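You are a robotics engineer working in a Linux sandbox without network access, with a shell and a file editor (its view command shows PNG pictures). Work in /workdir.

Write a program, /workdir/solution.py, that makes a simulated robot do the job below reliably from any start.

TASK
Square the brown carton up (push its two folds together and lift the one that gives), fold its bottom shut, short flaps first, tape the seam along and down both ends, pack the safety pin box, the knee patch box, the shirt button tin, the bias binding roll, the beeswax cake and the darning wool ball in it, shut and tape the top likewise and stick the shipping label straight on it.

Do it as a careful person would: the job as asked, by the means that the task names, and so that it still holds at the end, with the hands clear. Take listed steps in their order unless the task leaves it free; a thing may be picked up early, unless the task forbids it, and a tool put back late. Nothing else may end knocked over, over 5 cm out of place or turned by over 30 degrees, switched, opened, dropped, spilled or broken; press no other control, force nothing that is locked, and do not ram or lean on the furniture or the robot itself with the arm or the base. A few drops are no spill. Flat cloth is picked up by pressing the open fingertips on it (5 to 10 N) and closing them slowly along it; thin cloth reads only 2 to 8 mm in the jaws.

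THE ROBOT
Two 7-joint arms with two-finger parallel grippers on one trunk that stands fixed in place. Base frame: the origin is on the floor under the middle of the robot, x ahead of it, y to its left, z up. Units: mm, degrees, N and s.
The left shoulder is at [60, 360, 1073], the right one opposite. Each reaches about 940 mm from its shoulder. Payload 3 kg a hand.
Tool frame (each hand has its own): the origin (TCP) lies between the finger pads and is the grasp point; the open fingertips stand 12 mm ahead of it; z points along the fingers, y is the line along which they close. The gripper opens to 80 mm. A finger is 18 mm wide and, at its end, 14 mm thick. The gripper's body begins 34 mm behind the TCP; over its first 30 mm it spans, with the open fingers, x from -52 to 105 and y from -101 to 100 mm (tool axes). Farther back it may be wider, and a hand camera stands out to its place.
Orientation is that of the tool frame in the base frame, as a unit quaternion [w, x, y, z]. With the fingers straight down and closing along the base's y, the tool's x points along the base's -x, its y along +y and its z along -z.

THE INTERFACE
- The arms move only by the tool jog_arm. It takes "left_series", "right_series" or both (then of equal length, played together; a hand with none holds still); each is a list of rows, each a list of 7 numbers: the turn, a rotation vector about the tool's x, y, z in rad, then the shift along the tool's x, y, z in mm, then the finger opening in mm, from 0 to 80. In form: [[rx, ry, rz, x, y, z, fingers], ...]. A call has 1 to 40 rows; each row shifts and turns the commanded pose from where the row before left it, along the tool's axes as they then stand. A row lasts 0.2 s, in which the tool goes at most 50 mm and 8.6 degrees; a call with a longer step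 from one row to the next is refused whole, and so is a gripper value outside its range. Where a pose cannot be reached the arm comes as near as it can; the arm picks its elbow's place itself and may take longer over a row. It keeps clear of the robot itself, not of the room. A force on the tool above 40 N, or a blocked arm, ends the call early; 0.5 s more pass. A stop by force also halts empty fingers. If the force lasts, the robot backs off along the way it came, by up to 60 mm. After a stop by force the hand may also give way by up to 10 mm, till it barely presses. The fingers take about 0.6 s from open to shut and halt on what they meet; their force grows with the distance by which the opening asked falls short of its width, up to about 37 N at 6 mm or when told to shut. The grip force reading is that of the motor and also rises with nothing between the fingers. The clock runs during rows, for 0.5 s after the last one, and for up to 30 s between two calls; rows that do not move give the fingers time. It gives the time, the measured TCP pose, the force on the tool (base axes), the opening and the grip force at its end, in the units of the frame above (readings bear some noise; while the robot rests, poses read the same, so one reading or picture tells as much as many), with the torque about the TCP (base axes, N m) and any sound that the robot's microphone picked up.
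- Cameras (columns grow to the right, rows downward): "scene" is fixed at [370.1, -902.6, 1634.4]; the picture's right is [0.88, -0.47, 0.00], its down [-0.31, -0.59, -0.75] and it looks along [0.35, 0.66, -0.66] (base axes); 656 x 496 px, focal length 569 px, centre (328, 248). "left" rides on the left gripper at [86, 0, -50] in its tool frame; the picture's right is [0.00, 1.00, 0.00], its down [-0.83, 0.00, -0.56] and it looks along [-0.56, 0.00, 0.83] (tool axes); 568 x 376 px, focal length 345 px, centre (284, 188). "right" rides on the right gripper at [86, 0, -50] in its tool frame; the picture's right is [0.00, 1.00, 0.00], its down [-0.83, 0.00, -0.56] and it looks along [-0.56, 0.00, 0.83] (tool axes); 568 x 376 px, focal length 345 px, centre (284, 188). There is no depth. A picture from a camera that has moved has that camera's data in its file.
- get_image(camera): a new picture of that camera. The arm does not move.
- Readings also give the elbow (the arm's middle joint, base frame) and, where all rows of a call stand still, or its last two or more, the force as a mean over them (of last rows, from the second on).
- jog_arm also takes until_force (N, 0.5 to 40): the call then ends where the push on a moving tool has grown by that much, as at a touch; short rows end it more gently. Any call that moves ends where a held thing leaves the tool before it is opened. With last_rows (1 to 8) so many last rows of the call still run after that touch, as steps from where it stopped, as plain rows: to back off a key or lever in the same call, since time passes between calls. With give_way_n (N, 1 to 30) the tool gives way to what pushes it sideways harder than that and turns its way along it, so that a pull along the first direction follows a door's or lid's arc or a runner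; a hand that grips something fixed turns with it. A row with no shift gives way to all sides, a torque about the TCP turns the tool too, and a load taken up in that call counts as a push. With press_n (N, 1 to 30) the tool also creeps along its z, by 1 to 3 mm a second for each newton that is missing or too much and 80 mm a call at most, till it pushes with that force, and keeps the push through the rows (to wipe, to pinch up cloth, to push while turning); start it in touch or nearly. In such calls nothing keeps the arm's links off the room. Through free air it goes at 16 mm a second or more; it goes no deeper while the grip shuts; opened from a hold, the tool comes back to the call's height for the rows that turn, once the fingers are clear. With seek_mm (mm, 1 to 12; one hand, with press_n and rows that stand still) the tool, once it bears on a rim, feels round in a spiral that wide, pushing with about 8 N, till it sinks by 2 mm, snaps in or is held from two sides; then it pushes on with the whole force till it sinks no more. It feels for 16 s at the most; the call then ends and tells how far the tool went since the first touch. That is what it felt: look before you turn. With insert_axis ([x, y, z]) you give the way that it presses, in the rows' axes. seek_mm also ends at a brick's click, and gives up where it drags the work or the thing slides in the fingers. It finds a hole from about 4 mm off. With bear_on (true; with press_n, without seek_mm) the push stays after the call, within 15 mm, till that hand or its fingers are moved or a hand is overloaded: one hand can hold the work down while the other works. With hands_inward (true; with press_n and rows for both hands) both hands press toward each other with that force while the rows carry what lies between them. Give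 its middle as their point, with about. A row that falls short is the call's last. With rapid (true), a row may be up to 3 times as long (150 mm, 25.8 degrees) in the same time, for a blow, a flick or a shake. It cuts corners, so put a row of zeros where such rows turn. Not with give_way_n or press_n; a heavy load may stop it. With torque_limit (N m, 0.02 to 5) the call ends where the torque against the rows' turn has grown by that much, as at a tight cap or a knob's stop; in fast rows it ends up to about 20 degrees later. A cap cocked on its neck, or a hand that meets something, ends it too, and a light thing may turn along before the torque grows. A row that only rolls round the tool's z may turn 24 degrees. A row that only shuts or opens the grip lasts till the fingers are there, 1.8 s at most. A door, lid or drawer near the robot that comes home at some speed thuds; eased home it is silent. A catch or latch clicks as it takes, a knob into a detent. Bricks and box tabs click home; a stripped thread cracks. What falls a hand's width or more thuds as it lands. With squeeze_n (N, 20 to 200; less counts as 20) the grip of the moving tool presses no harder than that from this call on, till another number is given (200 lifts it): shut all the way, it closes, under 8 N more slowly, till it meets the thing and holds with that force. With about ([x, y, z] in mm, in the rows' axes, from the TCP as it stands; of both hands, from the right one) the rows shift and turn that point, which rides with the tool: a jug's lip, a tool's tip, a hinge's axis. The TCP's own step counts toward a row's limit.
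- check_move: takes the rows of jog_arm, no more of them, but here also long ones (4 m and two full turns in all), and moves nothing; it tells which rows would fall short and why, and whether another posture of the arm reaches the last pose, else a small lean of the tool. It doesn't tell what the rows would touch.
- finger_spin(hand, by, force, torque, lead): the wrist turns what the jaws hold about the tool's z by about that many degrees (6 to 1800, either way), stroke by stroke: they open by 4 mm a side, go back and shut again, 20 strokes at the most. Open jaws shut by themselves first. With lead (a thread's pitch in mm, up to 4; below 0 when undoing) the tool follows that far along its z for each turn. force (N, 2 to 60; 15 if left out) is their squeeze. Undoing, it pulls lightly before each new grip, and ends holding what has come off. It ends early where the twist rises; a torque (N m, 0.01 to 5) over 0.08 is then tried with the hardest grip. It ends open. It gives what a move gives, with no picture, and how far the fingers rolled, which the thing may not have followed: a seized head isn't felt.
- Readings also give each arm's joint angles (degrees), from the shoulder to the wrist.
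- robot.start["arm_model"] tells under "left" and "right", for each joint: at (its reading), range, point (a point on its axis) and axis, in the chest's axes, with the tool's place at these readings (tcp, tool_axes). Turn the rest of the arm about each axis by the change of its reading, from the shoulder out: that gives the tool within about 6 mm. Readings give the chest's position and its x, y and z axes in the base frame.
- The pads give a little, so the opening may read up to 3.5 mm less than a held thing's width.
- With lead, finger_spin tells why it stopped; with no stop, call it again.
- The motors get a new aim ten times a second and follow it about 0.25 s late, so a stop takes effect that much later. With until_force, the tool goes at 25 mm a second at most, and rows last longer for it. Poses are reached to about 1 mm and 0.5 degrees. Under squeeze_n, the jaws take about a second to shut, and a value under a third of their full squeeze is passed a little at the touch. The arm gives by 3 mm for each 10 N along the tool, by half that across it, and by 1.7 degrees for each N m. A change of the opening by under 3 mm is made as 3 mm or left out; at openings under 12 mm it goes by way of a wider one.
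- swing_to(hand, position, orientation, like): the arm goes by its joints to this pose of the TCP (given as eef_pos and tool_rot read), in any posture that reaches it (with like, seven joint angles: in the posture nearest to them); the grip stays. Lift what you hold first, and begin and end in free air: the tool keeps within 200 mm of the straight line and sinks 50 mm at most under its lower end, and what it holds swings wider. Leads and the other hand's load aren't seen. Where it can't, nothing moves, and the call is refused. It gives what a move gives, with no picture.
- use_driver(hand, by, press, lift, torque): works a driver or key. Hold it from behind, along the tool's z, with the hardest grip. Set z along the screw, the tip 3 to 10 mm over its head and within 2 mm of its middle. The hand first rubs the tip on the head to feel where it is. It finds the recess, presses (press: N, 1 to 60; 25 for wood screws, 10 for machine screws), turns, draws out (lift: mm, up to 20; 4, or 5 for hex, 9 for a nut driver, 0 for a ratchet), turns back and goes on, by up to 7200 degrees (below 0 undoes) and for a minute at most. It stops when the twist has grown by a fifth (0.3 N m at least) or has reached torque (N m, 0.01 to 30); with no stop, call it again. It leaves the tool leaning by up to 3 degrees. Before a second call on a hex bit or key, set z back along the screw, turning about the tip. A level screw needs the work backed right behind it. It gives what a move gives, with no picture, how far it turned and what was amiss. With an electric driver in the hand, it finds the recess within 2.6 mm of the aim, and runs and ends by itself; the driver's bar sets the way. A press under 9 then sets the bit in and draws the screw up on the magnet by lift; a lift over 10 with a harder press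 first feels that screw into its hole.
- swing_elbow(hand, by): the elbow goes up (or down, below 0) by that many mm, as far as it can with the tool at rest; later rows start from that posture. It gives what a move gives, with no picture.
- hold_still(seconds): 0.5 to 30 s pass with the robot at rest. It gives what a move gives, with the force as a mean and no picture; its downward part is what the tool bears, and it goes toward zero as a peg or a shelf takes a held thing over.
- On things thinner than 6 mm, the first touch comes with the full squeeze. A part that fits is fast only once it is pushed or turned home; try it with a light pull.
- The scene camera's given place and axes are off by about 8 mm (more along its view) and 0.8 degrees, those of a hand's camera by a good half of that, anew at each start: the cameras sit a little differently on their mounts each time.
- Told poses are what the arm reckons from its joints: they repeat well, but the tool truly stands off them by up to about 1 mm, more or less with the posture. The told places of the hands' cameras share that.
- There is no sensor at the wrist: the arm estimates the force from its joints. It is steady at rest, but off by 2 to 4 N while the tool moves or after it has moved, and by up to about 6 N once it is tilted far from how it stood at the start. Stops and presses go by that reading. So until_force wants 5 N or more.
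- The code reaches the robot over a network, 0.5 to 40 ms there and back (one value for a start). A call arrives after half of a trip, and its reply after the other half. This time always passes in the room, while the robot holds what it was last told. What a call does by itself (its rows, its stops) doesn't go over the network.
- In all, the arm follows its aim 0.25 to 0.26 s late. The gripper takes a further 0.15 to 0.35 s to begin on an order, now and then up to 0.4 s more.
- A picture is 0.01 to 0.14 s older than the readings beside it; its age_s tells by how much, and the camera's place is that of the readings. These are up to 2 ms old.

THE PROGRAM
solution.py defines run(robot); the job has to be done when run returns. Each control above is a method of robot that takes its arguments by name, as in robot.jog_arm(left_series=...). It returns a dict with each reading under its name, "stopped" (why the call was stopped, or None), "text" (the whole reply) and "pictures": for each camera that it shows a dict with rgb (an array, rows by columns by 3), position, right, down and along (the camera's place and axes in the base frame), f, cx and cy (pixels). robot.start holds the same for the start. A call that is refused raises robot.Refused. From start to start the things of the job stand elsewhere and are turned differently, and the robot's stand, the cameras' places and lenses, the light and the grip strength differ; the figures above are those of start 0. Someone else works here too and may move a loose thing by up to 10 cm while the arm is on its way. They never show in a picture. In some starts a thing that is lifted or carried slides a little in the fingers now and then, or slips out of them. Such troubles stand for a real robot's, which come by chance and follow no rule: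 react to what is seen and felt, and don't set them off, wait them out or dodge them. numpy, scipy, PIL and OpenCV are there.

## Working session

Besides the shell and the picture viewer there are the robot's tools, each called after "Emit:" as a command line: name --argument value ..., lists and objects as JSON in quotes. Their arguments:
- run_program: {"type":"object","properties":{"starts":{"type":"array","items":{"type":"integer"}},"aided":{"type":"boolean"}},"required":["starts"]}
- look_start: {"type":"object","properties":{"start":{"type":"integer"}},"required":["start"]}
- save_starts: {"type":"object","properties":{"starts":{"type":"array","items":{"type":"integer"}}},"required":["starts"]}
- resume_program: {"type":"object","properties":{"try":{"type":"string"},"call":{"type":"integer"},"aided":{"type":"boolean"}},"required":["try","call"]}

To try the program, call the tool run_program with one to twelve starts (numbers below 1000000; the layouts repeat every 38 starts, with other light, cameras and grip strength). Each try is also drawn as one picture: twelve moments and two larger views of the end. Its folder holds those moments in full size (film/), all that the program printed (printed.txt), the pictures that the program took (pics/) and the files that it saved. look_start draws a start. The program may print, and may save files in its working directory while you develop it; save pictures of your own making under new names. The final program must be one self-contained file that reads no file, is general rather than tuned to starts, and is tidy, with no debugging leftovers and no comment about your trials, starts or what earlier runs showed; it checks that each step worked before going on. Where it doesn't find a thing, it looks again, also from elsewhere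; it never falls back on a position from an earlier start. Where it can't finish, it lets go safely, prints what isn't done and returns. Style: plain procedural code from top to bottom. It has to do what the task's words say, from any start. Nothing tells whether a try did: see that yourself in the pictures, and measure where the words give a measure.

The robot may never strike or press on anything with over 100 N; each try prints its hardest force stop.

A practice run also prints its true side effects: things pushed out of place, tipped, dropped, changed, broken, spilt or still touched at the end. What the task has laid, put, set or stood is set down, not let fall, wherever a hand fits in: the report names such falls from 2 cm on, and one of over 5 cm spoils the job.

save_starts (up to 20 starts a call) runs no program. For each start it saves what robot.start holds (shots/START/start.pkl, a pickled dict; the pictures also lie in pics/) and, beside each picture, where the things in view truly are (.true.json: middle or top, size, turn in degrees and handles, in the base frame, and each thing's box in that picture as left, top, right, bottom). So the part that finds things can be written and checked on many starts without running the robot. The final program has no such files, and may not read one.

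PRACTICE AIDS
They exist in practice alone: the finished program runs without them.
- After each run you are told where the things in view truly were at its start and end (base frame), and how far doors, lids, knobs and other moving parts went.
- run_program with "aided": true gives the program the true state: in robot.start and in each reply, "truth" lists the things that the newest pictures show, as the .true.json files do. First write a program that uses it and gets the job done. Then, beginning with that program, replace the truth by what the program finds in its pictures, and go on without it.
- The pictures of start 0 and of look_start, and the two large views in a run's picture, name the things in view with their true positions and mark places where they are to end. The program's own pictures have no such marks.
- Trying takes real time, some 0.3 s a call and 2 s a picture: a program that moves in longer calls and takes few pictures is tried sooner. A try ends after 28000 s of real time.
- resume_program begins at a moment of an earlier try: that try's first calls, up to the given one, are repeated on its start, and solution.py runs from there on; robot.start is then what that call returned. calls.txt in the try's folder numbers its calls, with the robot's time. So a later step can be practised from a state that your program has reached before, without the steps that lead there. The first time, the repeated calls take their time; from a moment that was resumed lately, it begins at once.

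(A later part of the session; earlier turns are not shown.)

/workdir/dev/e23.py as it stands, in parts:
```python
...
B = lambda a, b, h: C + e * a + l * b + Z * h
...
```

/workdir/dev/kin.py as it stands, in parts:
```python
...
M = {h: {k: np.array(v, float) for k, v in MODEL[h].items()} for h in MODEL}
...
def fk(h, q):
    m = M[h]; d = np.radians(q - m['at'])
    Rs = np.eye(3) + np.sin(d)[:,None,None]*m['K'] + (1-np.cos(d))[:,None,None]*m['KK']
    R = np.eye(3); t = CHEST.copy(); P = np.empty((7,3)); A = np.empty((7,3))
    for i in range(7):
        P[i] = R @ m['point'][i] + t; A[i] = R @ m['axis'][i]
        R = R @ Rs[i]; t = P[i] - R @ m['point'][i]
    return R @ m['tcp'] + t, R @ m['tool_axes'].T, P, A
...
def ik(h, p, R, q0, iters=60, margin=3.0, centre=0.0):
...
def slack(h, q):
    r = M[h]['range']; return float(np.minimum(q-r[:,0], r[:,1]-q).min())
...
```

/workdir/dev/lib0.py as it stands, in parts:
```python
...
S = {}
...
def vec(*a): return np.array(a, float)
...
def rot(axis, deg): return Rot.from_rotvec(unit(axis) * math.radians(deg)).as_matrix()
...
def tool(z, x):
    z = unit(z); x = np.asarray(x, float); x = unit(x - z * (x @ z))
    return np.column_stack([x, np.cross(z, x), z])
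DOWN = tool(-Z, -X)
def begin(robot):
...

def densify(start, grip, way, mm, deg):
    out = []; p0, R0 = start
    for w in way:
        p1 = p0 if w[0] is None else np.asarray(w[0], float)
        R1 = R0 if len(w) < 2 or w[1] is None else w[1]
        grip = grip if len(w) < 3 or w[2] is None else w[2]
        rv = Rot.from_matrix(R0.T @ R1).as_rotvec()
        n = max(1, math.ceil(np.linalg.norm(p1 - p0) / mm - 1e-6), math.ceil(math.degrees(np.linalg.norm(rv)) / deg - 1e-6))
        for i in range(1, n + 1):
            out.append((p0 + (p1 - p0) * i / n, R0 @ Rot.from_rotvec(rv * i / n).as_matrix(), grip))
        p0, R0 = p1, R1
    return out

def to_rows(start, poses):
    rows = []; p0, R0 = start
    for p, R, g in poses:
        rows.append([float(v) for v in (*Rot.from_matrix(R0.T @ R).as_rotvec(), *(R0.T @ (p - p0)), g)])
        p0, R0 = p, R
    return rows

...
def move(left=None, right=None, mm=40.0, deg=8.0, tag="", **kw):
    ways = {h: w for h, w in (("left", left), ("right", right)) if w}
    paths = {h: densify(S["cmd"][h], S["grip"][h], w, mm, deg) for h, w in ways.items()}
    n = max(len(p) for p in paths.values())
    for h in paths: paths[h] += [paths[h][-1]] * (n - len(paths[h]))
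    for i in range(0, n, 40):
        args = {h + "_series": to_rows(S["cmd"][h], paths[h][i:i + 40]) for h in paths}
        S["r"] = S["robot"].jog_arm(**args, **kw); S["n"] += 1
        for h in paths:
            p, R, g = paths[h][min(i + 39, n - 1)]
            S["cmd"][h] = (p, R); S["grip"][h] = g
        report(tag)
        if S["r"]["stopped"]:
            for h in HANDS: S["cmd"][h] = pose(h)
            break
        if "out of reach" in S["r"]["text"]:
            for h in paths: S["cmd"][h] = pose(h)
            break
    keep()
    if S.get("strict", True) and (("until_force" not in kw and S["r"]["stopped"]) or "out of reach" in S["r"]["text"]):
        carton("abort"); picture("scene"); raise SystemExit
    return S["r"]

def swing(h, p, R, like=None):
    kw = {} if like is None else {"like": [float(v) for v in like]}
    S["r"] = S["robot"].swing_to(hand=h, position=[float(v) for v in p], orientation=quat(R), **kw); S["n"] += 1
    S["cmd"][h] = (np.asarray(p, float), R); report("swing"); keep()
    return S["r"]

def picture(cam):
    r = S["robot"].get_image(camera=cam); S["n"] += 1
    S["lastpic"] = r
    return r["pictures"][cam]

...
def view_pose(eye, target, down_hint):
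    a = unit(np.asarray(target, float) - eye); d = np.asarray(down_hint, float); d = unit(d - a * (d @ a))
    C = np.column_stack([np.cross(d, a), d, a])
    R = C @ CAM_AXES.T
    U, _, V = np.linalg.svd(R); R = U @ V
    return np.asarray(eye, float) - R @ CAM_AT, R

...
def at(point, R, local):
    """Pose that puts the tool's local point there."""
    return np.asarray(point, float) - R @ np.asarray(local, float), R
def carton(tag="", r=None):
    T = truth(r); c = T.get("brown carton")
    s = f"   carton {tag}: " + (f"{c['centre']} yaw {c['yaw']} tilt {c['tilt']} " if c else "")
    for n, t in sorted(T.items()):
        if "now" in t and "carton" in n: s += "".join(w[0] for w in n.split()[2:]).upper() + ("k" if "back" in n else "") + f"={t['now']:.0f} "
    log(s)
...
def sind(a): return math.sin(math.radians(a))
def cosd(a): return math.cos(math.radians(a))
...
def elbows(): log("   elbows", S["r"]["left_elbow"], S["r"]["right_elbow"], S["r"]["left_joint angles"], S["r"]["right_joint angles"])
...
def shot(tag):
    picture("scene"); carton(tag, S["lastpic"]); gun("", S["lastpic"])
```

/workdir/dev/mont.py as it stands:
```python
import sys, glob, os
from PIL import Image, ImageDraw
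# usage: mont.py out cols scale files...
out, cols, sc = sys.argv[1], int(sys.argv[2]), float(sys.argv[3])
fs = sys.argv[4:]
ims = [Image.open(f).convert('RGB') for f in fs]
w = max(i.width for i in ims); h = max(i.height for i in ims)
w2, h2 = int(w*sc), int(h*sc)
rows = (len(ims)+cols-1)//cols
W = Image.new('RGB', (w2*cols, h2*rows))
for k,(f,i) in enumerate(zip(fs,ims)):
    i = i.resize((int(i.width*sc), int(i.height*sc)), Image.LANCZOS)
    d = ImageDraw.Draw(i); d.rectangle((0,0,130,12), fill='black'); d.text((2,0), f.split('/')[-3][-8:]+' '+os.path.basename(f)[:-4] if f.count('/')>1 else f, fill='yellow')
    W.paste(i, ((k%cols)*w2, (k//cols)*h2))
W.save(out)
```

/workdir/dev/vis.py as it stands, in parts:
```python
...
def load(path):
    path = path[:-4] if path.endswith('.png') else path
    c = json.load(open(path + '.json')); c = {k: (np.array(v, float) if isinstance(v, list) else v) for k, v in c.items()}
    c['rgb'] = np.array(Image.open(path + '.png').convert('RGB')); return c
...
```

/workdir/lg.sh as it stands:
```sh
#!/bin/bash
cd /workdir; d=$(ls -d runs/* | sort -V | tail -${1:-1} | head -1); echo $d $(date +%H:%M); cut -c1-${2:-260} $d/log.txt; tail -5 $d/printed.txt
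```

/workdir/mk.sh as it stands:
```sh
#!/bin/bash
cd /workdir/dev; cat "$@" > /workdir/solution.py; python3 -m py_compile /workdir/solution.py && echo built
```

View /tmp/m.png

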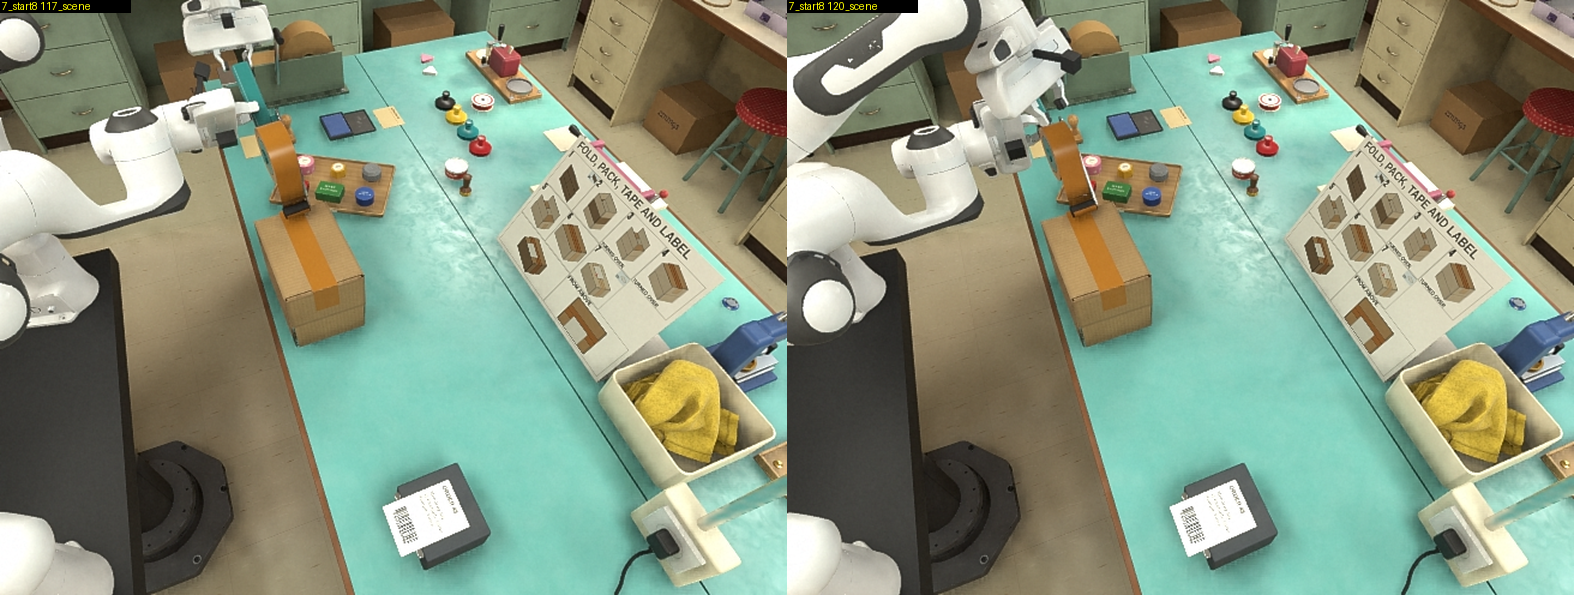

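```bash
cd /workdir; cat > dev/gapcalc.py <<'E'
import sys, pickle, glob; sys.path.insert(0,'/workdir/dev')
from kin import *
def segd(a,b,c,d):
    t=np.linspace(0,1,30)[:,None]; A=a+(b-a)*t; B=c+(d-c)*t
    return np.linalg.norm(A[:,None]-B[None],axis=2).min()
def chain(h,q):
    t,T,P,A=fk(h,np.array(q,float)); z=T[:,2]
    w7=t-z*207
    return dict(upper=(P[1],P[3]),fore=(P[3],P[5]),wrist=(P[5],w7),link7=(w7,t-z*107),body=(t-z*70-T[:,1]*80,t-z*70+T[:,1]*80),fing=(t-z*34,t+z*10),cam=(t-z*65,t-z*65+T[:,0]*95))
def near(ql,qr,n=4):
    L,R=chain('left',ql),chain('right',qr)
    return sorted((round(segd(*L[a],*R[b])),a,b) for a in L for b in R)[:n]
if __name__=='__main__':
  for f in sorted(glob.glob('/workdir/runs/*/states.pkl')):
    st=pickle.load(open(f,'rb'))
    for k in st:
        r=pickle.loads(st[k])[2]
        if 'meet the other' in r['text']:
            print(f,k,near(r['left_joint angles'],r['right_joint angles']), r['left_elbow'], r['right_elbow'], r['left_joint angles'])
  best=[]
  for f in sorted(glob.glob('/workdir/runs/*/states.pkl')):
    st=pickle.load(open(f,'rb'))
    for k in st:
        r=pickle.loads(st[k])[2]; best.append((near(r['left_joint angles'],r['right_joint angles'],2),f[14:17],k))
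  for b in sorted(best)[:30:2]: print(b)
E
python3 dev/gapcalc.py
```

```text
/workdir/runs/020_start8/states.pkl 36 [(147, 'fore', 'body'), (161, 'wrist', 'body'), (194, 'link7', 'body'), (199, 'fore', 'cam')] [290.9, 323.0, 1300.0] [5.1, -80.0, 1231.9] [-4.3, 34.0, 41.7, 72.6, -21.7, 81.1, -144.1]
/workdir/runs/020_start8/states.pkl 38 [(142, 'fore', 'body'), (155, 'wrist', 'body'), (163, 'fore', 'link7'), (165, 'fore', 'wrist')] [292.1, 323.0, 1299.9] [32.1, -69.1, 1218.8] [-4.4, 34.2, 41.6, 72.5, -22.4, 81.3, -145.7]
/workdir/runs/023_start8/states.pkl 78 [(124, 'wrist', 'body'), (125, 'link7', 'body'), (140, 'fore', 'body'), (152, 'body', 'body')] [226.0, 337.2, 1353.0] [101.0, -373.0, 1396.9] [-9.9, 18.2, 38.9, 100.6, -12.6, 65.2, -55.3]
/workdir/runs/024_start8/states.pkl 78 [(124, 'wrist', 'body'), (125, 'link7', 'body'), (140, 'fore', 'body'), (152, 'body', 'body')] [226.0, 337.2, 1353.0] [101.0, -373.0, 1396.9] [-9.9, 18.2, 38.9, 100.6, -12.6, 65.2, -55.3]
/workdir/runs/025_start8/states.pkl 78 [(124, 'wrist', 'body'), (125, 'link7', 'body'), (140, 'fore', 'body'), (152, 'body', 'body')] [226.0, 337.2, 1353.0] [101.0, -373.0, 1396.9] [-9.9, 18.2, 38.9, 100.6, -12.6, 65.2, -55.3]
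/workdir/runs/026_start8/states.pkl 78 [(124, 'wrist', 'body'), (125, 'link7', 'body'), (140, 'fore', 'body'), (152, 'body', 'body')] [226.0, 337.2, 1353.0] [101.0, -373.0, 1396.9] [-9.9, 18.2, 38.9, 100.6, -12.6, 65.2, -55.3]
/workdir/runs/027_start8/states.pkl 78 [(124, 'wrist', 'body'), (125, 'link7', 'body'), (140, 'fore', 'body'), (152, 'body', 'body')] [226.0, 337.2, 1353.0] [101.0, -373.0, 1396.9] [-9.9, 18.2, 38.9, 100.6, -12.6, 65.2, -55.3]
/workdir/runs/027_start8/states.pkl 86 [(164, 'fore', 'fore'), (166, 'fing', 'body'), (172, 'body', 'body'), (174, 'cam', 'body')] [125.0, 120.8, 1286.9] [180.1, -102.0, 1233.0] [-87.8, -54.4, 63.7, 98.1, 71.9, 94.8, 118.9]
([(51, 'body', 'body'), (84, 'cam', 'body')], '015', 47)
([(55, 'body', 'body'), (104, 'fing', 'body')], '015', 49)
([(61, 'body', 'body'), (104, 'fing', 'body')], '015', 50)
([(62, 'body', 'body'), (115, 'fing', 'body')], '014', 43)
([(67, 'body', 'body'), (119, 'fing', 'body')], '014', 42)
([(74, 'body', 'body'), (117, 'link7', 'body')], '014', 48)
([(79, 'fing', 'fing'), (109, 'cam', 'fing')], '020', 46)
([(81, 'body', 'fing'), (90, 'body', 'body')], '020', 42)
([(84, 'fing', 'fing'), (114, 'cam', 'fing')], '021', 49)
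([(93, 'body', 'body'), (141, 'cam', 'body')], '014', 40)
([(93, 'body', 'fing'), (94, 'body', 'body')], '022', 42)
([(93, 'body', 'fing'), (94, 'body', 'body')], '024', 42)
([(93, 'body', 'fing'), (94, 'body', 'body')], '026', 42)
([(94, 'cam', 'body'), (147, 'fing', 'body')], '025', 100)
([(99, 'body', 'body'), (133, 'body', 'fing')], '023', 45)
```

```bash
cd /workdir; cat > dev/post.py <<'E'
import sys; sys.path.insert(0,'/workdir/dev')
from kin import *; from gapcalc import near
from lib0 import tool, X, Y, Z, vec, at, sind, cosd, lean, rot, DOWN
np.set_printoptions(suppress=True, precision=0, linewidth=200)
def family(h,p,R,n=60):
    rng=np.random.default_rng(0); out=[]; r=M[h]['range']
    for i in range(n):
        q,e,a=ik(h,p,R,rng.uniform(r[:,0],r[:,1]),iters=80)
        if e<1 and a<.5: out.append(q)
    return out
def show(h,p,R,n=60,k=12):
    F=family(h,p,R,n); F.sort(key=lambda q:-slack(h,q)); seen=[]
    for q in F:
        if all(np.abs(q-s).max()>25 for s in seen):
            seen.append(q); print('  ',q,'slack %.0f'%slack(h,q),'elbow',fk(h,q)[2][3])
        if len(seen)>=k: break
if __name__=='__main__':
    print(M['right']['range'], M['left']['range'])
    for C in (vec(635,20,1051),):
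      for flip in (1,-1):
        for a,h,b in ((-123,-55,85),(128,-15,5)):
            R=tool(X,flip*(Y*cosd(b)+Z*sind(b))); p,_=at(C+Y*a+Z*h,R,vec(-200.5*flip,-31.5*flip,13))
            print(flip,a,b,p); show('right',p,R,k=7)
    print('left anchor'); show('left',vec(635,0,1060),tool(-Z,-Y),k=6); show('left',vec(635,0,1060),DOWN,k=6)
E
python3 dev/post.py
```

```text
[[-164.  164.]
 [ -99.   99.]
 [-164.  164.]
 [   6.  174.]
 [-164.  164.]
 [ -33.  179.]
 [-209.  119.]] [[-164.  164.]
 [ -99.   99.]
 [-164.  164.]
 [   6.  174.]
 [-164.  164.]
 [ -33.  179.]
 [-209.  119.]]
1 -123 85 [ 622. -117. 1198.]
   [  -4.  -10.   31.  130. -134.   38.  -38.] slack 30 elbow [  76. -319. 1397.]
   [ -31.  -16.   55.  128. -134.   32.  -32.] slack 30 elbow [  60. -280. 1390.]
   [  42.   -9.  -13.  131. -135.   43.  -44.] slack 29 elbow [  93. -355. 1398.]
   [  67.  -12.  -37.  131. -135.   46.  -48.] slack 29 elbow [ 106. -379. 1396.]
   [ 131.   27. -111.  126. -136.   24.  -19.] slack 28 elbow [  40. -219. 1367.]
   [ -88.   20.  121.  133. -137.   52.  -55.] slack 27 elbow [ 133. -425. 1385.]
   [ 115.  -54.  -73.  137. -149.   73.  -79.] slack 15 elbow [ 235. -546. 1276.]
1 128 5 [ 622.  345. 1085.]
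   [  59.   66.    4.   38. -102.   62. -159.] slack 32 elbow [ 222.  -81. 1125.]
   [  49.   68.   31.   40. -124.   69. -161.] slack 31 elbow [ 237.  -90. 1123.]
   [  74.   71.  -42.   39.  -60.   50. -160.] slack 28 elbow [ 199.  -68. 1119.]
   [-107.  -70.  143.   39.  -64.   51. -160.] slack 21 elbow [ 202.  -70. 1120.]
   [-132.  -69. -145.   40. -128.   71. -162.] slack 19 elbow [ 240.  -92. 1122.]
   [  40.   77.   63.   42. -153.   77. -167.] slack 11 elbow [ 256. -101. 1108.]
   [-120.  -95.   -5.   10.   98.   61. -181.] slack 4 elbow [ 217.  -78. 1125.]
-1 -123 85 [ 622. -117. 1198.]
   [ -57.  -38.   74.  124. -141.   17. -185.] slack 23 elbow [  29. -169. 1336.]
   [ 114.  -51.  -73.  136. -147.   71.  103.] slack 16 elbow [ 227. -539. 1289.]
   [ -65.   54.  107.  137. -148.   72.  102.] slack 16 elbow [ 232. -544. 1280.]
   [ 119.   47. -104.  121. -149.   12. -170.] slack 15 elbow [  25. -133. 1305.]
   [-69. -82.  81. 121. 150.  12. -76.] slack 14 elbow [  24.  -40. 1128.]
   [111.  82. -99. 121. 151.  11. -77.] slack 13 elbow [  24.  -41. 1131.]
   [ 131.   27. -111.  126. -136.   24. -200.] slack 9 elbow [  40. -220. 1367.]
-1 128 5 [ 622.  345. 1085.]
   [ 70.  68. -29.  39. -73.  53.  21.] slack 31 elbow [ 206.  -72. 1122.]
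   [-105.  -71.  136.   39.  -57.   49.   19.] slack 28 elbow [ 198.  -67. 1118.]
   [-134.  -71. -138.   40. -134.   72.   17.] slack 26 elbow [ 244.  -94. 1120.]
   [ 78.  74. -55.  40. -46.  46.  17.] slack 25 elbow [ 191.  -64. 1113.]
   [  44.   72.   49.   41. -140.   74.   16.] slack 24 elbow [ 248.  -96. 1117.]
   [ 83.  84. -80.  43. -14.  41.   9.] slack 15 elbow [ 178.  -56. 1091.]
   [-97. -94.  80.  43.  14.  41.  -1.] slack 5 elbow [ 178.  -55. 1065.]
left anchor
   [ 85.  68. -93.  83.  68.  96.  90.] slack 29 elbow [ 168.   78. 1197.]
   [-97. -50. 104.  85.  48.  83.  97.] slack 22 elbow [ 170.  117. 1261.]
   [ 78.  40. -63.  86.  36.  77. 102.] slack 17 elbow [ 179.  147. 1291.]
   [  77.   93. -119.   82.   98.  118.   88.] slack 6 elbow [ 200.   66. 1096.]
   [ 58.  27. -33.  87.  15.  70. 113.] slack 6 elbow [ 206.  208. 1323.]
   [ -14.   91.  117.   82.  -96.  116. -204.] slack 5 elbow [ 385.  366. 1103.]
   [21. 24. 14. 87. -6. 69. 36.] slack 75 elbow [ 243.  270. 1328.]
   [ 45.  24. -16.  87.   7.  69.  28.] slack 75 elbow [ 219.  232. 1328.]
   [ -4.  31.  46.  87. -23.  72.  45.] slack 68 elbow [ 276.  315. 1314.]
   [ 69.  32. -48.  87.  24.  72.  18.] slack 67 elbow [ 193.  182. 1312.]
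   [-101.  -41.  115.   86.   37.   77.   12.] slack 49 elbow [ 178.  145. 1289.]
   [-21.  61.  87.  83. -60.  90.  62.] slack 38 elbow [ 349.  382. 1224.]
```

```bash
cd /workdir; cat > dev/e23.py <<'E'
RESUME = ("024_start8", 84)
C = vec(633, 23, 1051); e = rot(Z, 3) @ Y; l = rot(Z, 3) @ X
def G(a, h, beta): return at(C + e * a + Z * h, tool(l, e * cosd(beta) + Z * sind(beta)), vec(-200.5, -31.5, 13))
B = lambda a, b, h: C + e * a + l * b + Z * h
def go(robot):
    begin(robot)
    move(right=[G(108, 9, 10)], deg=4); elbows()
    R = tool(-Z, e); R1 = rot(Y, -25) @ R
    move(left=[(vec(600, 560, 1300), R1), (vec(620, 300, 1320), R1), (vec(640, 60, 1290), R1), (B(-10, 0, 120), R), (B(-10, 0, 25), R)]); elbows()
    move(left=[(B(-10, 0, 9), R)], mm=4); shot("anchored")
    move(right=[G(113.5 - 3 + 13 * sind(t), -3 + 12 * cosd(t), 10) for t in (0, 30, 60, 90)], mm=4); carton()
    move(right=[G(122, -25, 15)], mm=4); carton()
    move(right=[G(122, -55, 20)], mm=4); shot("down"); elbows()
    for beta in (30, 40):
        move(right=[G(122, -55, beta)], deg=2); carton(beta)
    move(right=[G(150, -55, 30)], mm=5); shot("off")
    move(right=[G(175, -55, 30)], mm=5)
    move(right=[G(190, -55, 30)], mm=5)
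    move(right=[G(205, -55, 30)], mm=5)
    move(left=[(B(-10, 0, 120), R), (vec(640, 60, 1290), R1), (vec(620, 300, 1320), R1), (vec(600, 560, 1300), R1)])
    move(right=[G(205, 50, 30), G(0, 60, 60), G(-200, 60, 90)])
    swing("left", *view_pose(vec(560, 370, 1100), vec(630, 130, 1020), -Z)); picture("left")
E
./mk.sh lib0.py e23.py
```

```text
built
```

Emit:
resume_program --try "024_start8" --call 84 --aided true

```text
start 8: the program ran to its end; ended at 165 s after 3 calls; force stops 0; side effects: kit gun is still touched; picture: runs/028_start8/film.png
truly, at the start (base frame, mm): brown carton middle [655.0, 56.0, 882.0], turned -54.0 degrees; safety pin box middle [681.0, 374.0, 896.0], turned -27.0 degrees; brown carton inside top [623.0, 33.0, 958.0], turned -54.0 degrees; knee patch box middle [760.0, 327.0, 898.0], turned -35.0 degrees; shirt button tin middle [839.0, 280.0, 897.0], turned -27.0 degrees; bias binding roll middle [728.0, 453.0, 899.0], turned -35.0 degrees; beeswax cake middle [807.0, 406.0, 896.0], turned -27.0 degrees; darning wool ball middle [886.0, 359.0, 901.0], turned -35.0 degrees; shipping label middle [669.0, -505.0, 955.0], turned -89.0 degrees; brown carton back bottom flap middle [675.0, -115.0, 891.0], turned to 0.0 degrees (shut 90.0, open 0.0); brown carton front bottom flap middle [587.0, 7.0, 882.0], turned to 0.0 degrees (shut 90.0, open 0.0); brown carton left bottom flap middle [570.0, 37.0, 888.0], turned to 0.0 degrees (shut 90.0, open 0.0); brown carton back wall middle [743.0, -65.0, 891.0], turned to 178.0 degrees (shut 90.0, open 0.0); brown carton left wall middle [635.0, 84.0, 888.0], turned to 2.0 degrees (shut 90.0, open 0.0); teal tape gun middle [729.0, -338.0, 909.0], turned 7.0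 degrees; brown carton back top flap middle [811.0, -16.0, 891.0], turned to 0.0 degrees (shut 90.0, open 0.0)
truly, at the end (base frame, mm): brown carton middle [556.0, 19.0, 1001.0], turned -87.0 degrees; safety pin box middle [681.0, 374.0, 896.0], turned -27.0 degrees; brown carton inside top [633.0, 23.0, 1041.0], turned -87.0 degrees; knee patch box middle [760.0, 327.0, 898.0], turned -35.0 degrees; shirt button tin middle [839.0, 280.0, 897.0], turned -27.0 degrees; bias binding roll middle [728.0, 453.0, 899.0], turned -35.0 degrees; beeswax cake middle [807.0, 406.0, 896.0], turned -27.0 degrees; darning wool ball middle [886.0, 359.0, 901.0], turned -35.0 degrees; shipping label middle [669.0, -505.0, 955.0], turned -89.0 degrees; teal tape gun middle [623.0, 261.0, 1131.0], turned -83.0 degrees; gummed tape dispenser lever middle [755.0, 772.0, 1066.0], turned to -0.0 degrees (shut 0.0, open 65.0); order tray middle [784.0, 367.0, 887.0], turned -31.0 degrees; brown carton front bottom flap middle [594.0, 21.0, 1047.0], turned to 90.0 degrees (shut 90.0, open 0.0); brown carton back bottom flap middle [672.0, 23.0, 1047.0], turned to 89.5 degrees (shut 90.0, open 0.0); rubber stamp middle [720.0, 610.0, 919.0], turned -90.0 degrees; brown carton back wall middle [710.0, 25.0, 1001.0], turned to 90.7 degrees (shut 90.0, open 0.0)
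truly, parts that move: brown carton back bottom flap turns from 90 (shut) to 0 (open) degrees: 0 at the start, 0 to 89.5 on the way, 89.5 at the end; brown carton front bottom flap turns from 90 (shut) to 0 (open) degrees: 0 at the start, 0 to 90 on the way, 90 at the end; brown carton left bottom flap turns from 90 (shut) to 0 (open) degrees: 0 at the start, 0 to 0 on the way, 0 at the end; brown carton back wall turns from 90 (shut) to 0 (open) degrees: 178 at the start, 90.7 to 178 on the way, 90.7 at the end; brown carton left wall turns from 90 (shut) to 0 (open) degrees: 2 at the start, 2 to 2 on the way, 2 at the end; brown carton back top flap turns from 90 (shut) to 0 (open) degrees: 0 at the start, 0 to 0 on the way, 0 at the end; gummed tape dispenser lever turns from 0 (shut) to 65 (open) degrees: -0 at the start, -0 to -0 on the way, -0 at the end
```

```bash
cd /workdir; ./lg.sh 1 300 | sed 's/[A-Z]*TF[k]*=-*[01] //g'; d=$(ls -d runs/* | sort -V | tail -1); python3 dev/mont.py /tmp/m.png 2 1.1 $(ls $d/pics/*.png | tail -4)
```

```text
runs/028_start8 22:51
[85]  t=160 |l 620,561,1149.8 e=1.0/0.3 F=0.6,3.0,1.3 g=39.8 |r 604,321,1123.2 e=2.8/0.7 F=0.2,0.7,-3.1 g=22.2 <heard: rip>
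   elbows [208.2, 460.9, 1346.0] [185.2, -93.0, 1213.0] [-37.8, 18.7, 7.7, 84.8, 31.8, 98.2, 58.3] [69.8, 50.5, -18.0, 61.0, -90.6, 52.9, -146.1]
[86]  t=165 |l 611,562,1220.3 e=551.5/102.7 F=0.2,2.0,0.0 g=39.8 |r 604,322,1123.1 e=2.8/0.7 F=0.8,1.2,-0.6 g=22.2 <left hand out of reach, approached as far as the arm can: row 11 (row 11: joint 7 at its end (1 is at the shoulder); short by 5.0 mm and 5.0 degrees)>
   carton abort: [556.0, 19.0, 1001.0] yaw -87.0 tilt 90 BBFk=90 BWk=91 FBF=90 
```

View /tmp/m.png

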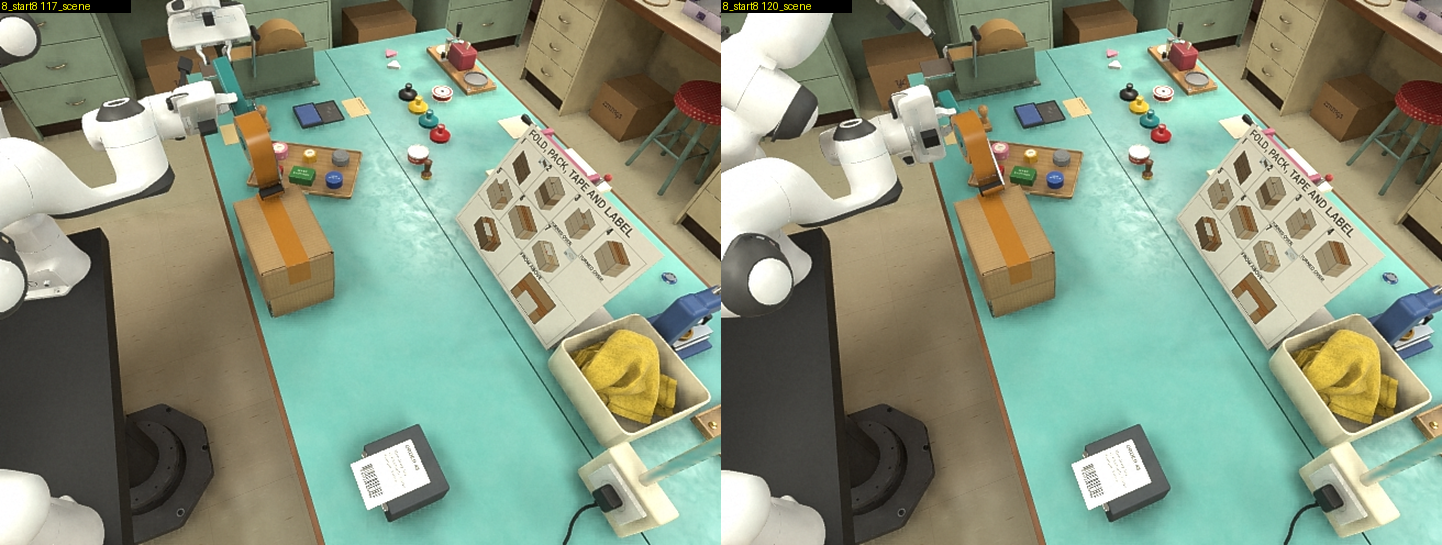

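```bash
cd /workdir; python3 - <<'E'
s=open('dev/lib0.py').read()
old=s[s.index("def densify("):s.index("def to_rows(")]
new='''def split(R, h):
    z = R[:, 2]; ax = np.cross(-Z, z); n = np.linalg.norm(ax)
    tilt = ax / n * math.atan2(n, -z[2]) if n > 1e-9 else np.zeros(3)
    x = Rot.from_rotvec(-tilt).apply(R[:, 0]); mid = 50 if h == "right" else -50
    return np.r_[tilt, (math.degrees(math.atan2(-x[1], -x[0])) - mid + 180) % 360 - 180 + mid]
def join(s): return Rot.from_rotvec(s[:3]).as_matrix() @ rot(Z, s[3]) @ DOWN
def densify(start, grip, way, mm, deg, h="right"):
    out = []; p0, R0 = start
    for w in way:
        p1 = p0 if w[0] is None else np.asarray(w[0], float)
        R1 = R0 if len(w) < 2 or w[1] is None else w[1]
        grip = grip if len(w) < 3 or w[2] is None else w[2]
        rv = Rot.from_matrix(R0.T @ R1).as_rotvec(); ang = math.degrees(np.linalg.norm(rv))
        f = lambda t: R0 @ Rot.from_rotvec(rv * t).as_matrix()
        if ang > 50:
            s0, s1 = split(R0, h), split(R1, h); f = lambda t: join(s0 + (s1 - s0) * t)
            ang = 10 * max(math.degrees(Rot.from_matrix(f(k / 10).T @ f(k / 10 + .1)).magnitude()) for k in range(10))
        n = max(1, math.ceil(np.linalg.norm(p1 - p0) / mm - 1e-6), math.ceil(ang / deg - 1e-6))
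        for i in range(1, n + 1):
            out.append((p0 + (p1 - p0) * i / n, f(i / n), grip))
        p0, R0 = p1, R1
    return out

'''
s=s.replace(old,new).replace('densify(S["cmd"][h], S["grip"][h], w, mm, deg)','densify(S["cmd"][h], S["grip"][h], w, mm, deg, h)')
open('dev/lib0.py','w').write(s)
E
./mk.sh lib0.py e23.py
```

```text
built
```

Emit:
resume_program --try "024_start8" --call 84 --aided true

```text
start 8: the program ran to its end; ended at 186 s after 17 calls; force stops 0; side effects: kit box back bottom is still touched; kit gun is still touched; picture: runs/029_start8/film.png
truly, at the start (base frame, mm): brown carton middle [655.0, 56.0, 882.0], turned -54.0 degrees; safety pin box middle [681.0, 374.0, 896.0], turned -27.0 degrees; brown carton inside top [623.0, 33.0, 958.0], turned -54.0 degrees; knee patch box middle [760.0, 327.0, 898.0], turned -35.0 degrees; shirt button tin middle [839.0, 280.0, 897.0], turned -27.0 degrees; bias binding roll middle [728.0, 453.0, 899.0], turned -35.0 degrees; beeswax cake middle [807.0, 406.0, 896.0], turned -27.0 degrees; darning wool ball middle [886.0, 359.0, 901.0], turned -35.0 degrees; shipping label middle [669.0, -505.0, 955.0], turned -89.0 degrees; brown carton back bottom flap middle [675.0, -115.0, 891.0], turned to 0.0 degrees (shut 90.0, open 0.0); brown carton front bottom flap middle [587.0, 7.0, 882.0], turned to 0.0 degrees (shut 90.0, open 0.0); brown carton left bottom flap middle [570.0, 37.0, 888.0], turned to 0.0 degrees (shut 90.0, open 0.0); brown carton back wall middle [743.0, -65.0, 891.0], turned to 178.0 degrees (shut 90.0, open 0.0); brown carton left wall middle [635.0, 84.0, 888.0], turned to 2.0 degrees (shut 90.0, open 0.0); teal tape gun middle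 [729.0, -338.0, 909.0], turned 7.0 degrees; brown carton back top flap middle [811.0, -16.0, 891.0], turned to 0.0 degrees (shut 90.0, open 0.0)
truly, at the end (base frame, mm): brown carton middle [556.0, 7.0, 1001.0], turned -87.0 degrees; safety pin box middle [681.0, 374.0, 896.0], turned -27.0 degrees; brown carton inside top [633.0, 10.0, 1041.0], turned -87.0 degrees; knee patch box middle [760.0, 327.0, 898.0], turned -35.0 degrees; shirt button tin middle [839.0, 280.0, 897.0], turned -27.0 degrees; bias binding roll middle [728.0, 453.0, 899.0], turned -35.0 degrees; beeswax cake middle [807.0, 406.0, 896.0], turned -27.0 degrees; darning wool ball middle [886.0, 359.0, 901.0], turned -35.0 degrees; shipping label middle [669.0, -505.0, 955.0], turned -89.0 degrees; brown carton back bottom flap middle [671.0, 10.0, 1048.0], turned to 89.4 degrees (shut 90.0, open 0.0); brown carton front bottom flap middle [594.0, 9.0, 1047.0], turned to 90.0 degrees (shut 90.0, open 0.0); brown carton right bottom flap middle [636.0, -64.0, 1043.0], turned to 89.7 degrees (shut 90.0, open 0.0); teal tape gun middle [621.0, 311.0, 1105.0], turned -82.0 degrees; brown carton back wall middle [710.0, 12.0, 1001.0], turned to 90.7 degrees (shut 90.0, open 0.0); brown carton right wall middle [638.0, -102.0, 1001.0], turned to 89.3 degrees (shut 90.0, open 0.0); brown carton front top flap middle [556.0, 7.0, 918.0], turned to 0.4 degrees (shut 90.0, open 0.0)
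truly, parts that move: brown carton back bottom flap turns from 90 (shut) to 0 (open) degrees: 0 at the start, 0 to 89.5 on the way, 89.4 at the end; brown carton front bottom flap turns from 90 (shut) to 0 (open) degrees: 0 at the start, 0 to 90 on the way, 90 at the end; brown carton left bottom flap turns from 90 (shut) to 0 (open) degrees: 0 at the start, 0 to 0 on the way, 0 at the end; brown carton back wall turns from 90 (shut) to 0 (open) degrees: 178 at the start, 90.7 to 178 on the way, 90.7 at the end; brown carton left wall turns from 90 (shut) to 0 (open) degrees: 2 at the start, 2 to 2 on the way, 2 at the end; brown carton back top flap turns from 90 (shut) to 0 (open) degrees: 0 at the start, 0 to 0 on the way, 0 at the end; gummed tape dispenser lever turns from 0 (shut) to 65 (open) degrees: -0 at the start, -0 to -0 on the way, -0 at the end; brown carton right bottom flap turns from 90 (shut) to 0 (open) degrees: 89.7 at the start, 89.7 to 89.7 on the way, 89.7 at the end
```

```bash
cd /workdir; ./lg.sh 1 300 | sed 's/[A-Z]*TF[k]*=-*[01] //g'; d=$(ls -d runs/* | sort -V | tail -1); python3 dev/mont.py /tmp/m.png 2 1.0 $(ls $d/pics/*.png | tail -4)
```

```text
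runs/029_start8 22:52
[85]  t=160 |l 620,561,1149.8 e=1.0/0.3 F=0.6,3.0,1.3 g=39.8 |r 604,321,1123.2 e=2.8/0.7 F=0.2,0.7,-3.1 g=22.2 <heard: rip>
   elbows [208.2, 460.9, 1346.0] [185.2, -93.0, 1213.0] [-37.8, 18.7, 7.7, 84.8, 31.8, 98.2, 58.3] [69.8, 50.5, -18.0, 61.0, -90.6, 52.9, -146.1]
[86]  t=169 |l 638,38,1231.5 e=2.6/0.3 F=0.8,1.6,-0.8 g=39.8 |r 604,322,1123.3 e=2.6/0.7 F=1.7,0.6,-1.2 g=22.2
[87]  t=170 |l 634,13,1077.6 e=1.8/0.3 F=-0.7,0.7,-0.8 g=39.8 |r 603,322,1123.2 e=2.8/0.7 F=0.6,0.5,-1.2 g=22.2
   elbows [272.9, 327.1, 1319.0] [185.0, -93.0, 1214.1] [-8.5, 30.5, 50.6, 87.1, -23.9, 73.9, -41.9] [69.9, 50.4, -18.1, 61.2, -90.9, 52.5, -145.8]
[88]  t=172 |l 634,14,1061.7 e=1.8/0.3 F=-0.5,1.8,-0.3 g=39.8 |r 604,322,1123.4 e=2.6/0.7 F=0.5,1.0,-1.0 g=22.2
   carton anchored: [556.0, 19.0, 1001.0] yaw -87.0 tilt 90 BBFk=90 BWk=91 FBF=90 RBF=90 RW=89 
   gun  [('teal tape gun', {'centre': [623.0, 261.0, 1132.0], 'yaw': -82.0, 'tilt': 90})]
[90]  t=174 |l 634,14,1061.6 e=1.8/0.3 F=-0.4,2.0,0.0 g=39.5 |r 603,338,1110.9 e=3.0/0.7 F=0.4,1.6,-5.2 g=22.0
   carton : [556.0, 7.0, 1001.0] yaw -87.0 tilt 90 BBFk=90 BWk=91 FBF=90 RBF=90 RW=89 
[91]  t=175 |l 634,14,1061.6 e=1.8/0.3 F=-0.4,1.8,-0.1 g=39.5 |r 603,329,1105.4 e=3.2/0.5 F=0.5,1.7,-7.2 g=22.0
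   carton : [556.0, 7.0, 1001.0] yaw -87.0 tilt 90 BBFk=90 BWk=91 FBF=90 RBF=90 RW=89 
[92]  t=176 |l 634,14,1061.6 e=1.7/0.3 F=-0.5,1.8,-0.2 g=39.5 |r 604,322,1091.0 e=3.2/0.3 F=1.0,0.5,-7.1 g=22.0
   carton down: [556.0, 7.0, 1001.0] yaw -87.0 tilt 90 BBFk=90 BWk=91 FBF=90 RBF=90 RW=89 
   gun  [('teal tape gun', {'centre': [624.0, 261.0, 1087.0], 'yaw': -83.0, 'tilt': 91})]
   elbows [275.0, 328.1, 1317.1] [185.9, -88.1, 1202.1] [-8.6, 30.9, 50.1, 88.8, -24.3, 71.8, -41.5] [70.2, 52.7, -18.4, 61.5, -91.6, 53.0, -132.6]
[94]  t=178 |l 634,14,1061.7 e=1.8/0.3 F=-0.6,1.8,-0.1 g=39.8 |r 605,302,1120.5 e=3.1/0.6 F=1.2,1.8,-7.2 g=22.0
   carton 30: [556.0, 7.0, 1001.0] yaw -87.0 tilt 90 BBFk=90 BWk=91 FBF=90 RBF=90 RW=89 
[95]  t=179 |l 634,14,1061.7 e=2.0/0.3 F=-0.4,2.0,0.0 g=39.5 |r 606,278,1145.4 e=3.6/0.4 F=0.2,1.2,-5.8 g=22.0
   carton 40: [556.0, 7.0, 1001.0] yaw -87.0 tilt 90 BBFk=90 BWk=91 FBF=90 RBF=90 RW=89 
[96]  t=182 |l 634,14,1061.7 e=1.9/0.3 F=-0.3,1.8,0.1 g=39.8 |r 603,329,1121.0 e=2.6/0.2 F=0.9,1.9,-6.0 g=22.0
   carton off: [556.0, 7.0, 1001.0] yaw -87.0 tilt 90 BBFk=89 BWk=91 FBF=90 RBF=90 RW=89 
   gun  [('teal tape gun', {'centre': [623.0, 270.0, 1106.0], 'yaw': -82.0, 'tilt': 92})]
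[98]  t=184 |l 634,14,1061.7 e=1.9/0.3 F=-0.6,1.8,0.1 g=39.8 |r 602,354,1120.2 e=3.5/0.2 F=0.5,0.0,-5.6 g=22.0 <heard: snap>
[99]  t=185 |l 634,14,1061.6 e=1.8/0.3 F=-0.7,1.9,0.4 g=39.5 |r 601,369,1120.4 e=3.4/0.4 F=0.9,0.0,-5.8 g=22.0
[100]  t=186 |l 634,14,1061.6 e=1.8/0.3 F=-0.5,1.6,0.2 g=39.5 |r 601,370,1120.5 e=14.9/0.4 F=1.7,0.8,-6.7 g=22.0 <right hand out of reach, approached as far as the arm can: row 1 (row 1: the arm is stretched; short by 5.0 mm and 0.0 degrees)>
   carton abort: [556.0, 7.0, 1001.0] yaw -87.0 tilt 90 BBFk=89 BWk=91 FBF=90 RBF=90 RW=89 
```

View /tmp/m.png

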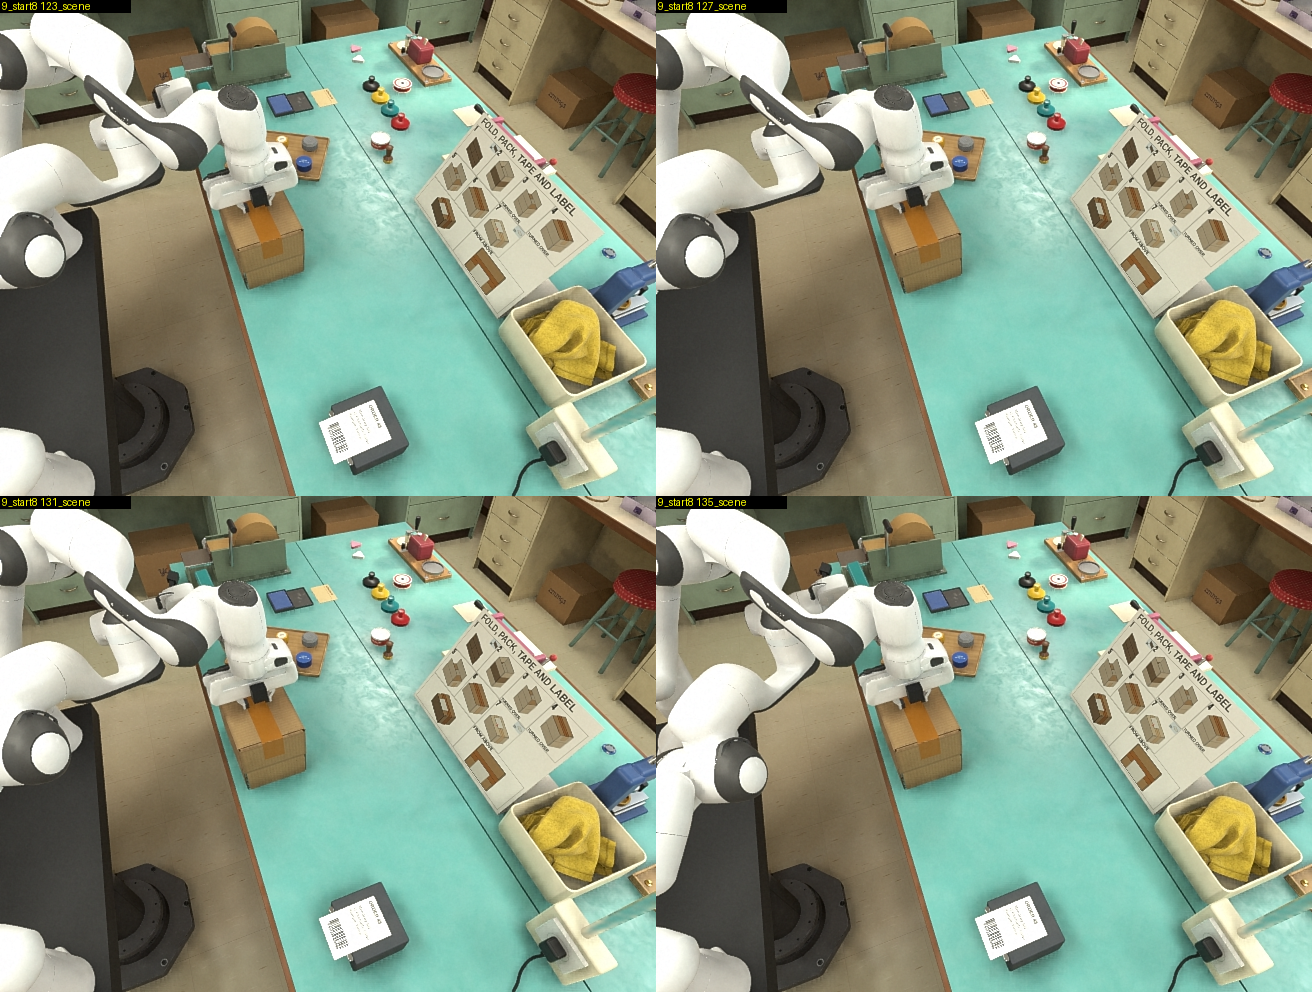

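```bash
cd /workdir; cat > dev/e24.py <<'E'
RESUME = ("029_start8", 88)
C = vec(633, 23, 1051); e = rot(Z, 3) @ Y; l = rot(Z, 3) @ X
def G(a, h, beta): return at(C + e * a + Z * h, tool(l, e * cosd(beta) + Z * sind(beta)), vec(-200.5, -31.5, 13))
B = lambda a, b, h: C + e * a + l * b + Z * h
def go(robot):
    begin(robot)
    R = tool(-Z, e); R1 = rot(Y, -25) @ R
    move(left=[(B(-10, 0, 6), R)], mm=4); carton()
    move(left=[(B(-10, 0, 3), R)], mm=4); carton()
    move(right=[G(113.5 - 1 + 13 * sind(t), -1 + 12 * cosd(t), 20) for t in (0, 30, 60, 90)], mm=4); carton()
    move(right=[G(124, -25, 25)], mm=4); carton()
    move(right=[G(124, -55, 30)], mm=4); shot("down"); elbows()
    for beta in (40, 50, 55, 60, 65, 70):
        move(right=[G(max(124, 113.5 - 11 * cosd(beta) + 28 * sind(beta) - 2), -55, beta)], deg=2); carton(beta)
    move(right=[G(150, -55, 70)], mm=5); shot("off")
    move(right=[G(175, -55, 60)], mm=5)
    move(right=[G(190, -55, 50)], mm=5)
    move(right=[G(205, -55, 45)], mm=5)
    move(right=[G(190, -55, 20)], mm=5)
    move(left=[(B(-10, 0, 120), R), (vec(640, 60, 1290), R1), (vec(620, 300, 1320), R1), (vec(600, 560, 1300), R1)])
    move(right=[G(170, 50, 20), G(0, 60, 60), G(-200, 60, 90)])
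    swing("left", *view_pose(vec(560, 370, 1100), vec(630, 130, 1020), -Z)); picture("left")
E
./mk.sh lib0.py e24.py
```

```text
built
```

Emit:
resume_program --try "029_start8" --call 88 --aided true

```text
start 8: the program ran to its end; ended at 187 s after 12 calls; force stops 0; side effects: kit box back bottom is still touched; kit box front bottom is still touched; kit gun is still touched; picture: runs/030_start8/film.png
truly, at the start (base frame, mm): brown carton middle [655.0, 56.0, 882.0], turned -54.0 degrees; safety pin box middle [681.0, 374.0, 896.0], turned -27.0 degrees; brown carton inside top [623.0, 33.0, 958.0], turned -54.0 degrees; knee patch box middle [760.0, 327.0, 898.0], turned -35.0 degrees; shirt button tin middle [839.0, 280.0, 897.0], turned -27.0 degrees; bias binding roll middle [728.0, 453.0, 899.0], turned -35.0 degrees; beeswax cake middle [807.0, 406.0, 896.0], turned -27.0 degrees; darning wool ball middle [886.0, 359.0, 901.0], turned -35.0 degrees; shipping label middle [669.0, -505.0, 955.0], turned -89.0 degrees; brown carton back bottom flap middle [675.0, -115.0, 891.0], turned to 0.0 degrees (shut 90.0, open 0.0); brown carton front bottom flap middle [587.0, 7.0, 882.0], turned to 0.0 degrees (shut 90.0, open 0.0); brown carton left bottom flap middle [570.0, 37.0, 888.0], turned to 0.0 degrees (shut 90.0, open 0.0); brown carton back wall middle [743.0, -65.0, 891.0], turned to 178.0 degrees (shut 90.0, open 0.0); brown carton left wall middle [635.0, 84.0, 888.0], turned to 2.0 degrees (shut 90.0, open 0.0); teal tape gun middle [729.0, -338.0, 909.0], turned 7.0 degrees; brown carton back top flap middle [811.0, -16.0, 891.0], turned to 0.0 degrees (shut 90.0, open 0.0)
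truly, at the end (base frame, mm): brown carton middle [555.0, 14.0, 1001.0], turned -88.0 degrees; safety pin box middle [681.0, 374.0, 896.0], turned -27.0 degrees; knee patch box middle [760.0, 327.0, 898.0], turned -35.0 degrees; shirt button tin middle [839.0, 280.0, 897.0], turned -27.0 degrees; bias binding roll middle [728.0, 453.0, 899.0], turned -35.0 degrees; beeswax cake middle [807.0, 406.0, 896.0], turned -27.0 degrees; darning wool ball middle [886.0, 359.0, 901.0], turned -35.0 degrees; shipping label middle [669.0, -505.0, 955.0], turned -89.0 degrees; brown carton back bottom flap middle [670.0, 17.0, 1047.0], turned to 89.5 degrees (shut 90.0, open 0.0); brown carton front bottom flap middle [593.0, 15.0, 1047.0], turned to 90.0 degrees (shut 90.0, open 0.0); brown carton right bottom flap middle [635.0, -58.0, 1043.0], turned to 89.7 degrees (shut 90.0, open 0.0); teal tape gun middle [622.0, 192.0, 1145.0], turned -77.0 degrees; brown carton back wall middle [708.0, 19.0, 1001.0], turned to 90.7 degrees (shut 90.0, open 0.0); brown carton right wall middle [637.0, -96.0, 1001.0], turned to 89.3 degrees (shut 90.0, open 0.0); brown carton front top flap middle [555.0, 14.0, 918.0], turned to 0.9 degrees (shut 90.0, open 0.0); brown carton right top flap middle [636.0, -95.0, 922.0], turned to 0.6 degrees (shut 90.0, open 0.0)
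truly, parts that move: brown carton back bottom flap turns from 90 (shut) to 0 (open) degrees: 0 at the start, 0 to 89.5 on the way, 89.5 at the end; brown carton front bottom flap turns from 90 (shut) to 0 (open) degrees: 0 at the start, 0 to 90 on the way, 90 at the end; brown carton left bottom flap turns from 90 (shut) to 0 (open) degrees: 0 at the start, 0 to 0 on the way, 0 at the end; brown carton back wall turns from 90 (shut) to 0 (open) degrees: 178 at the start, 90.7 to 178 on the way, 90.7 at the end; brown carton left wall turns from 90 (shut) to 0 (open) degrees: 2 at the start, 2 to 2 on the way, 2 at the end; brown carton back top flap turns from 90 (shut) to 0 (open) degrees: 0 at the start, 0 to 0 on the way, 0 at the end; gummed tape dispenser lever turns from 0 (shut) to 65 (open) degrees: -0 at the start, -0 to -0 on the way, -0 at the end; brown carton right bottom flap turns from 90 (shut) to 0 (open) degrees: 89.7 at the start, 89.7 to 89.7 on the way, 89.7 at the end
```

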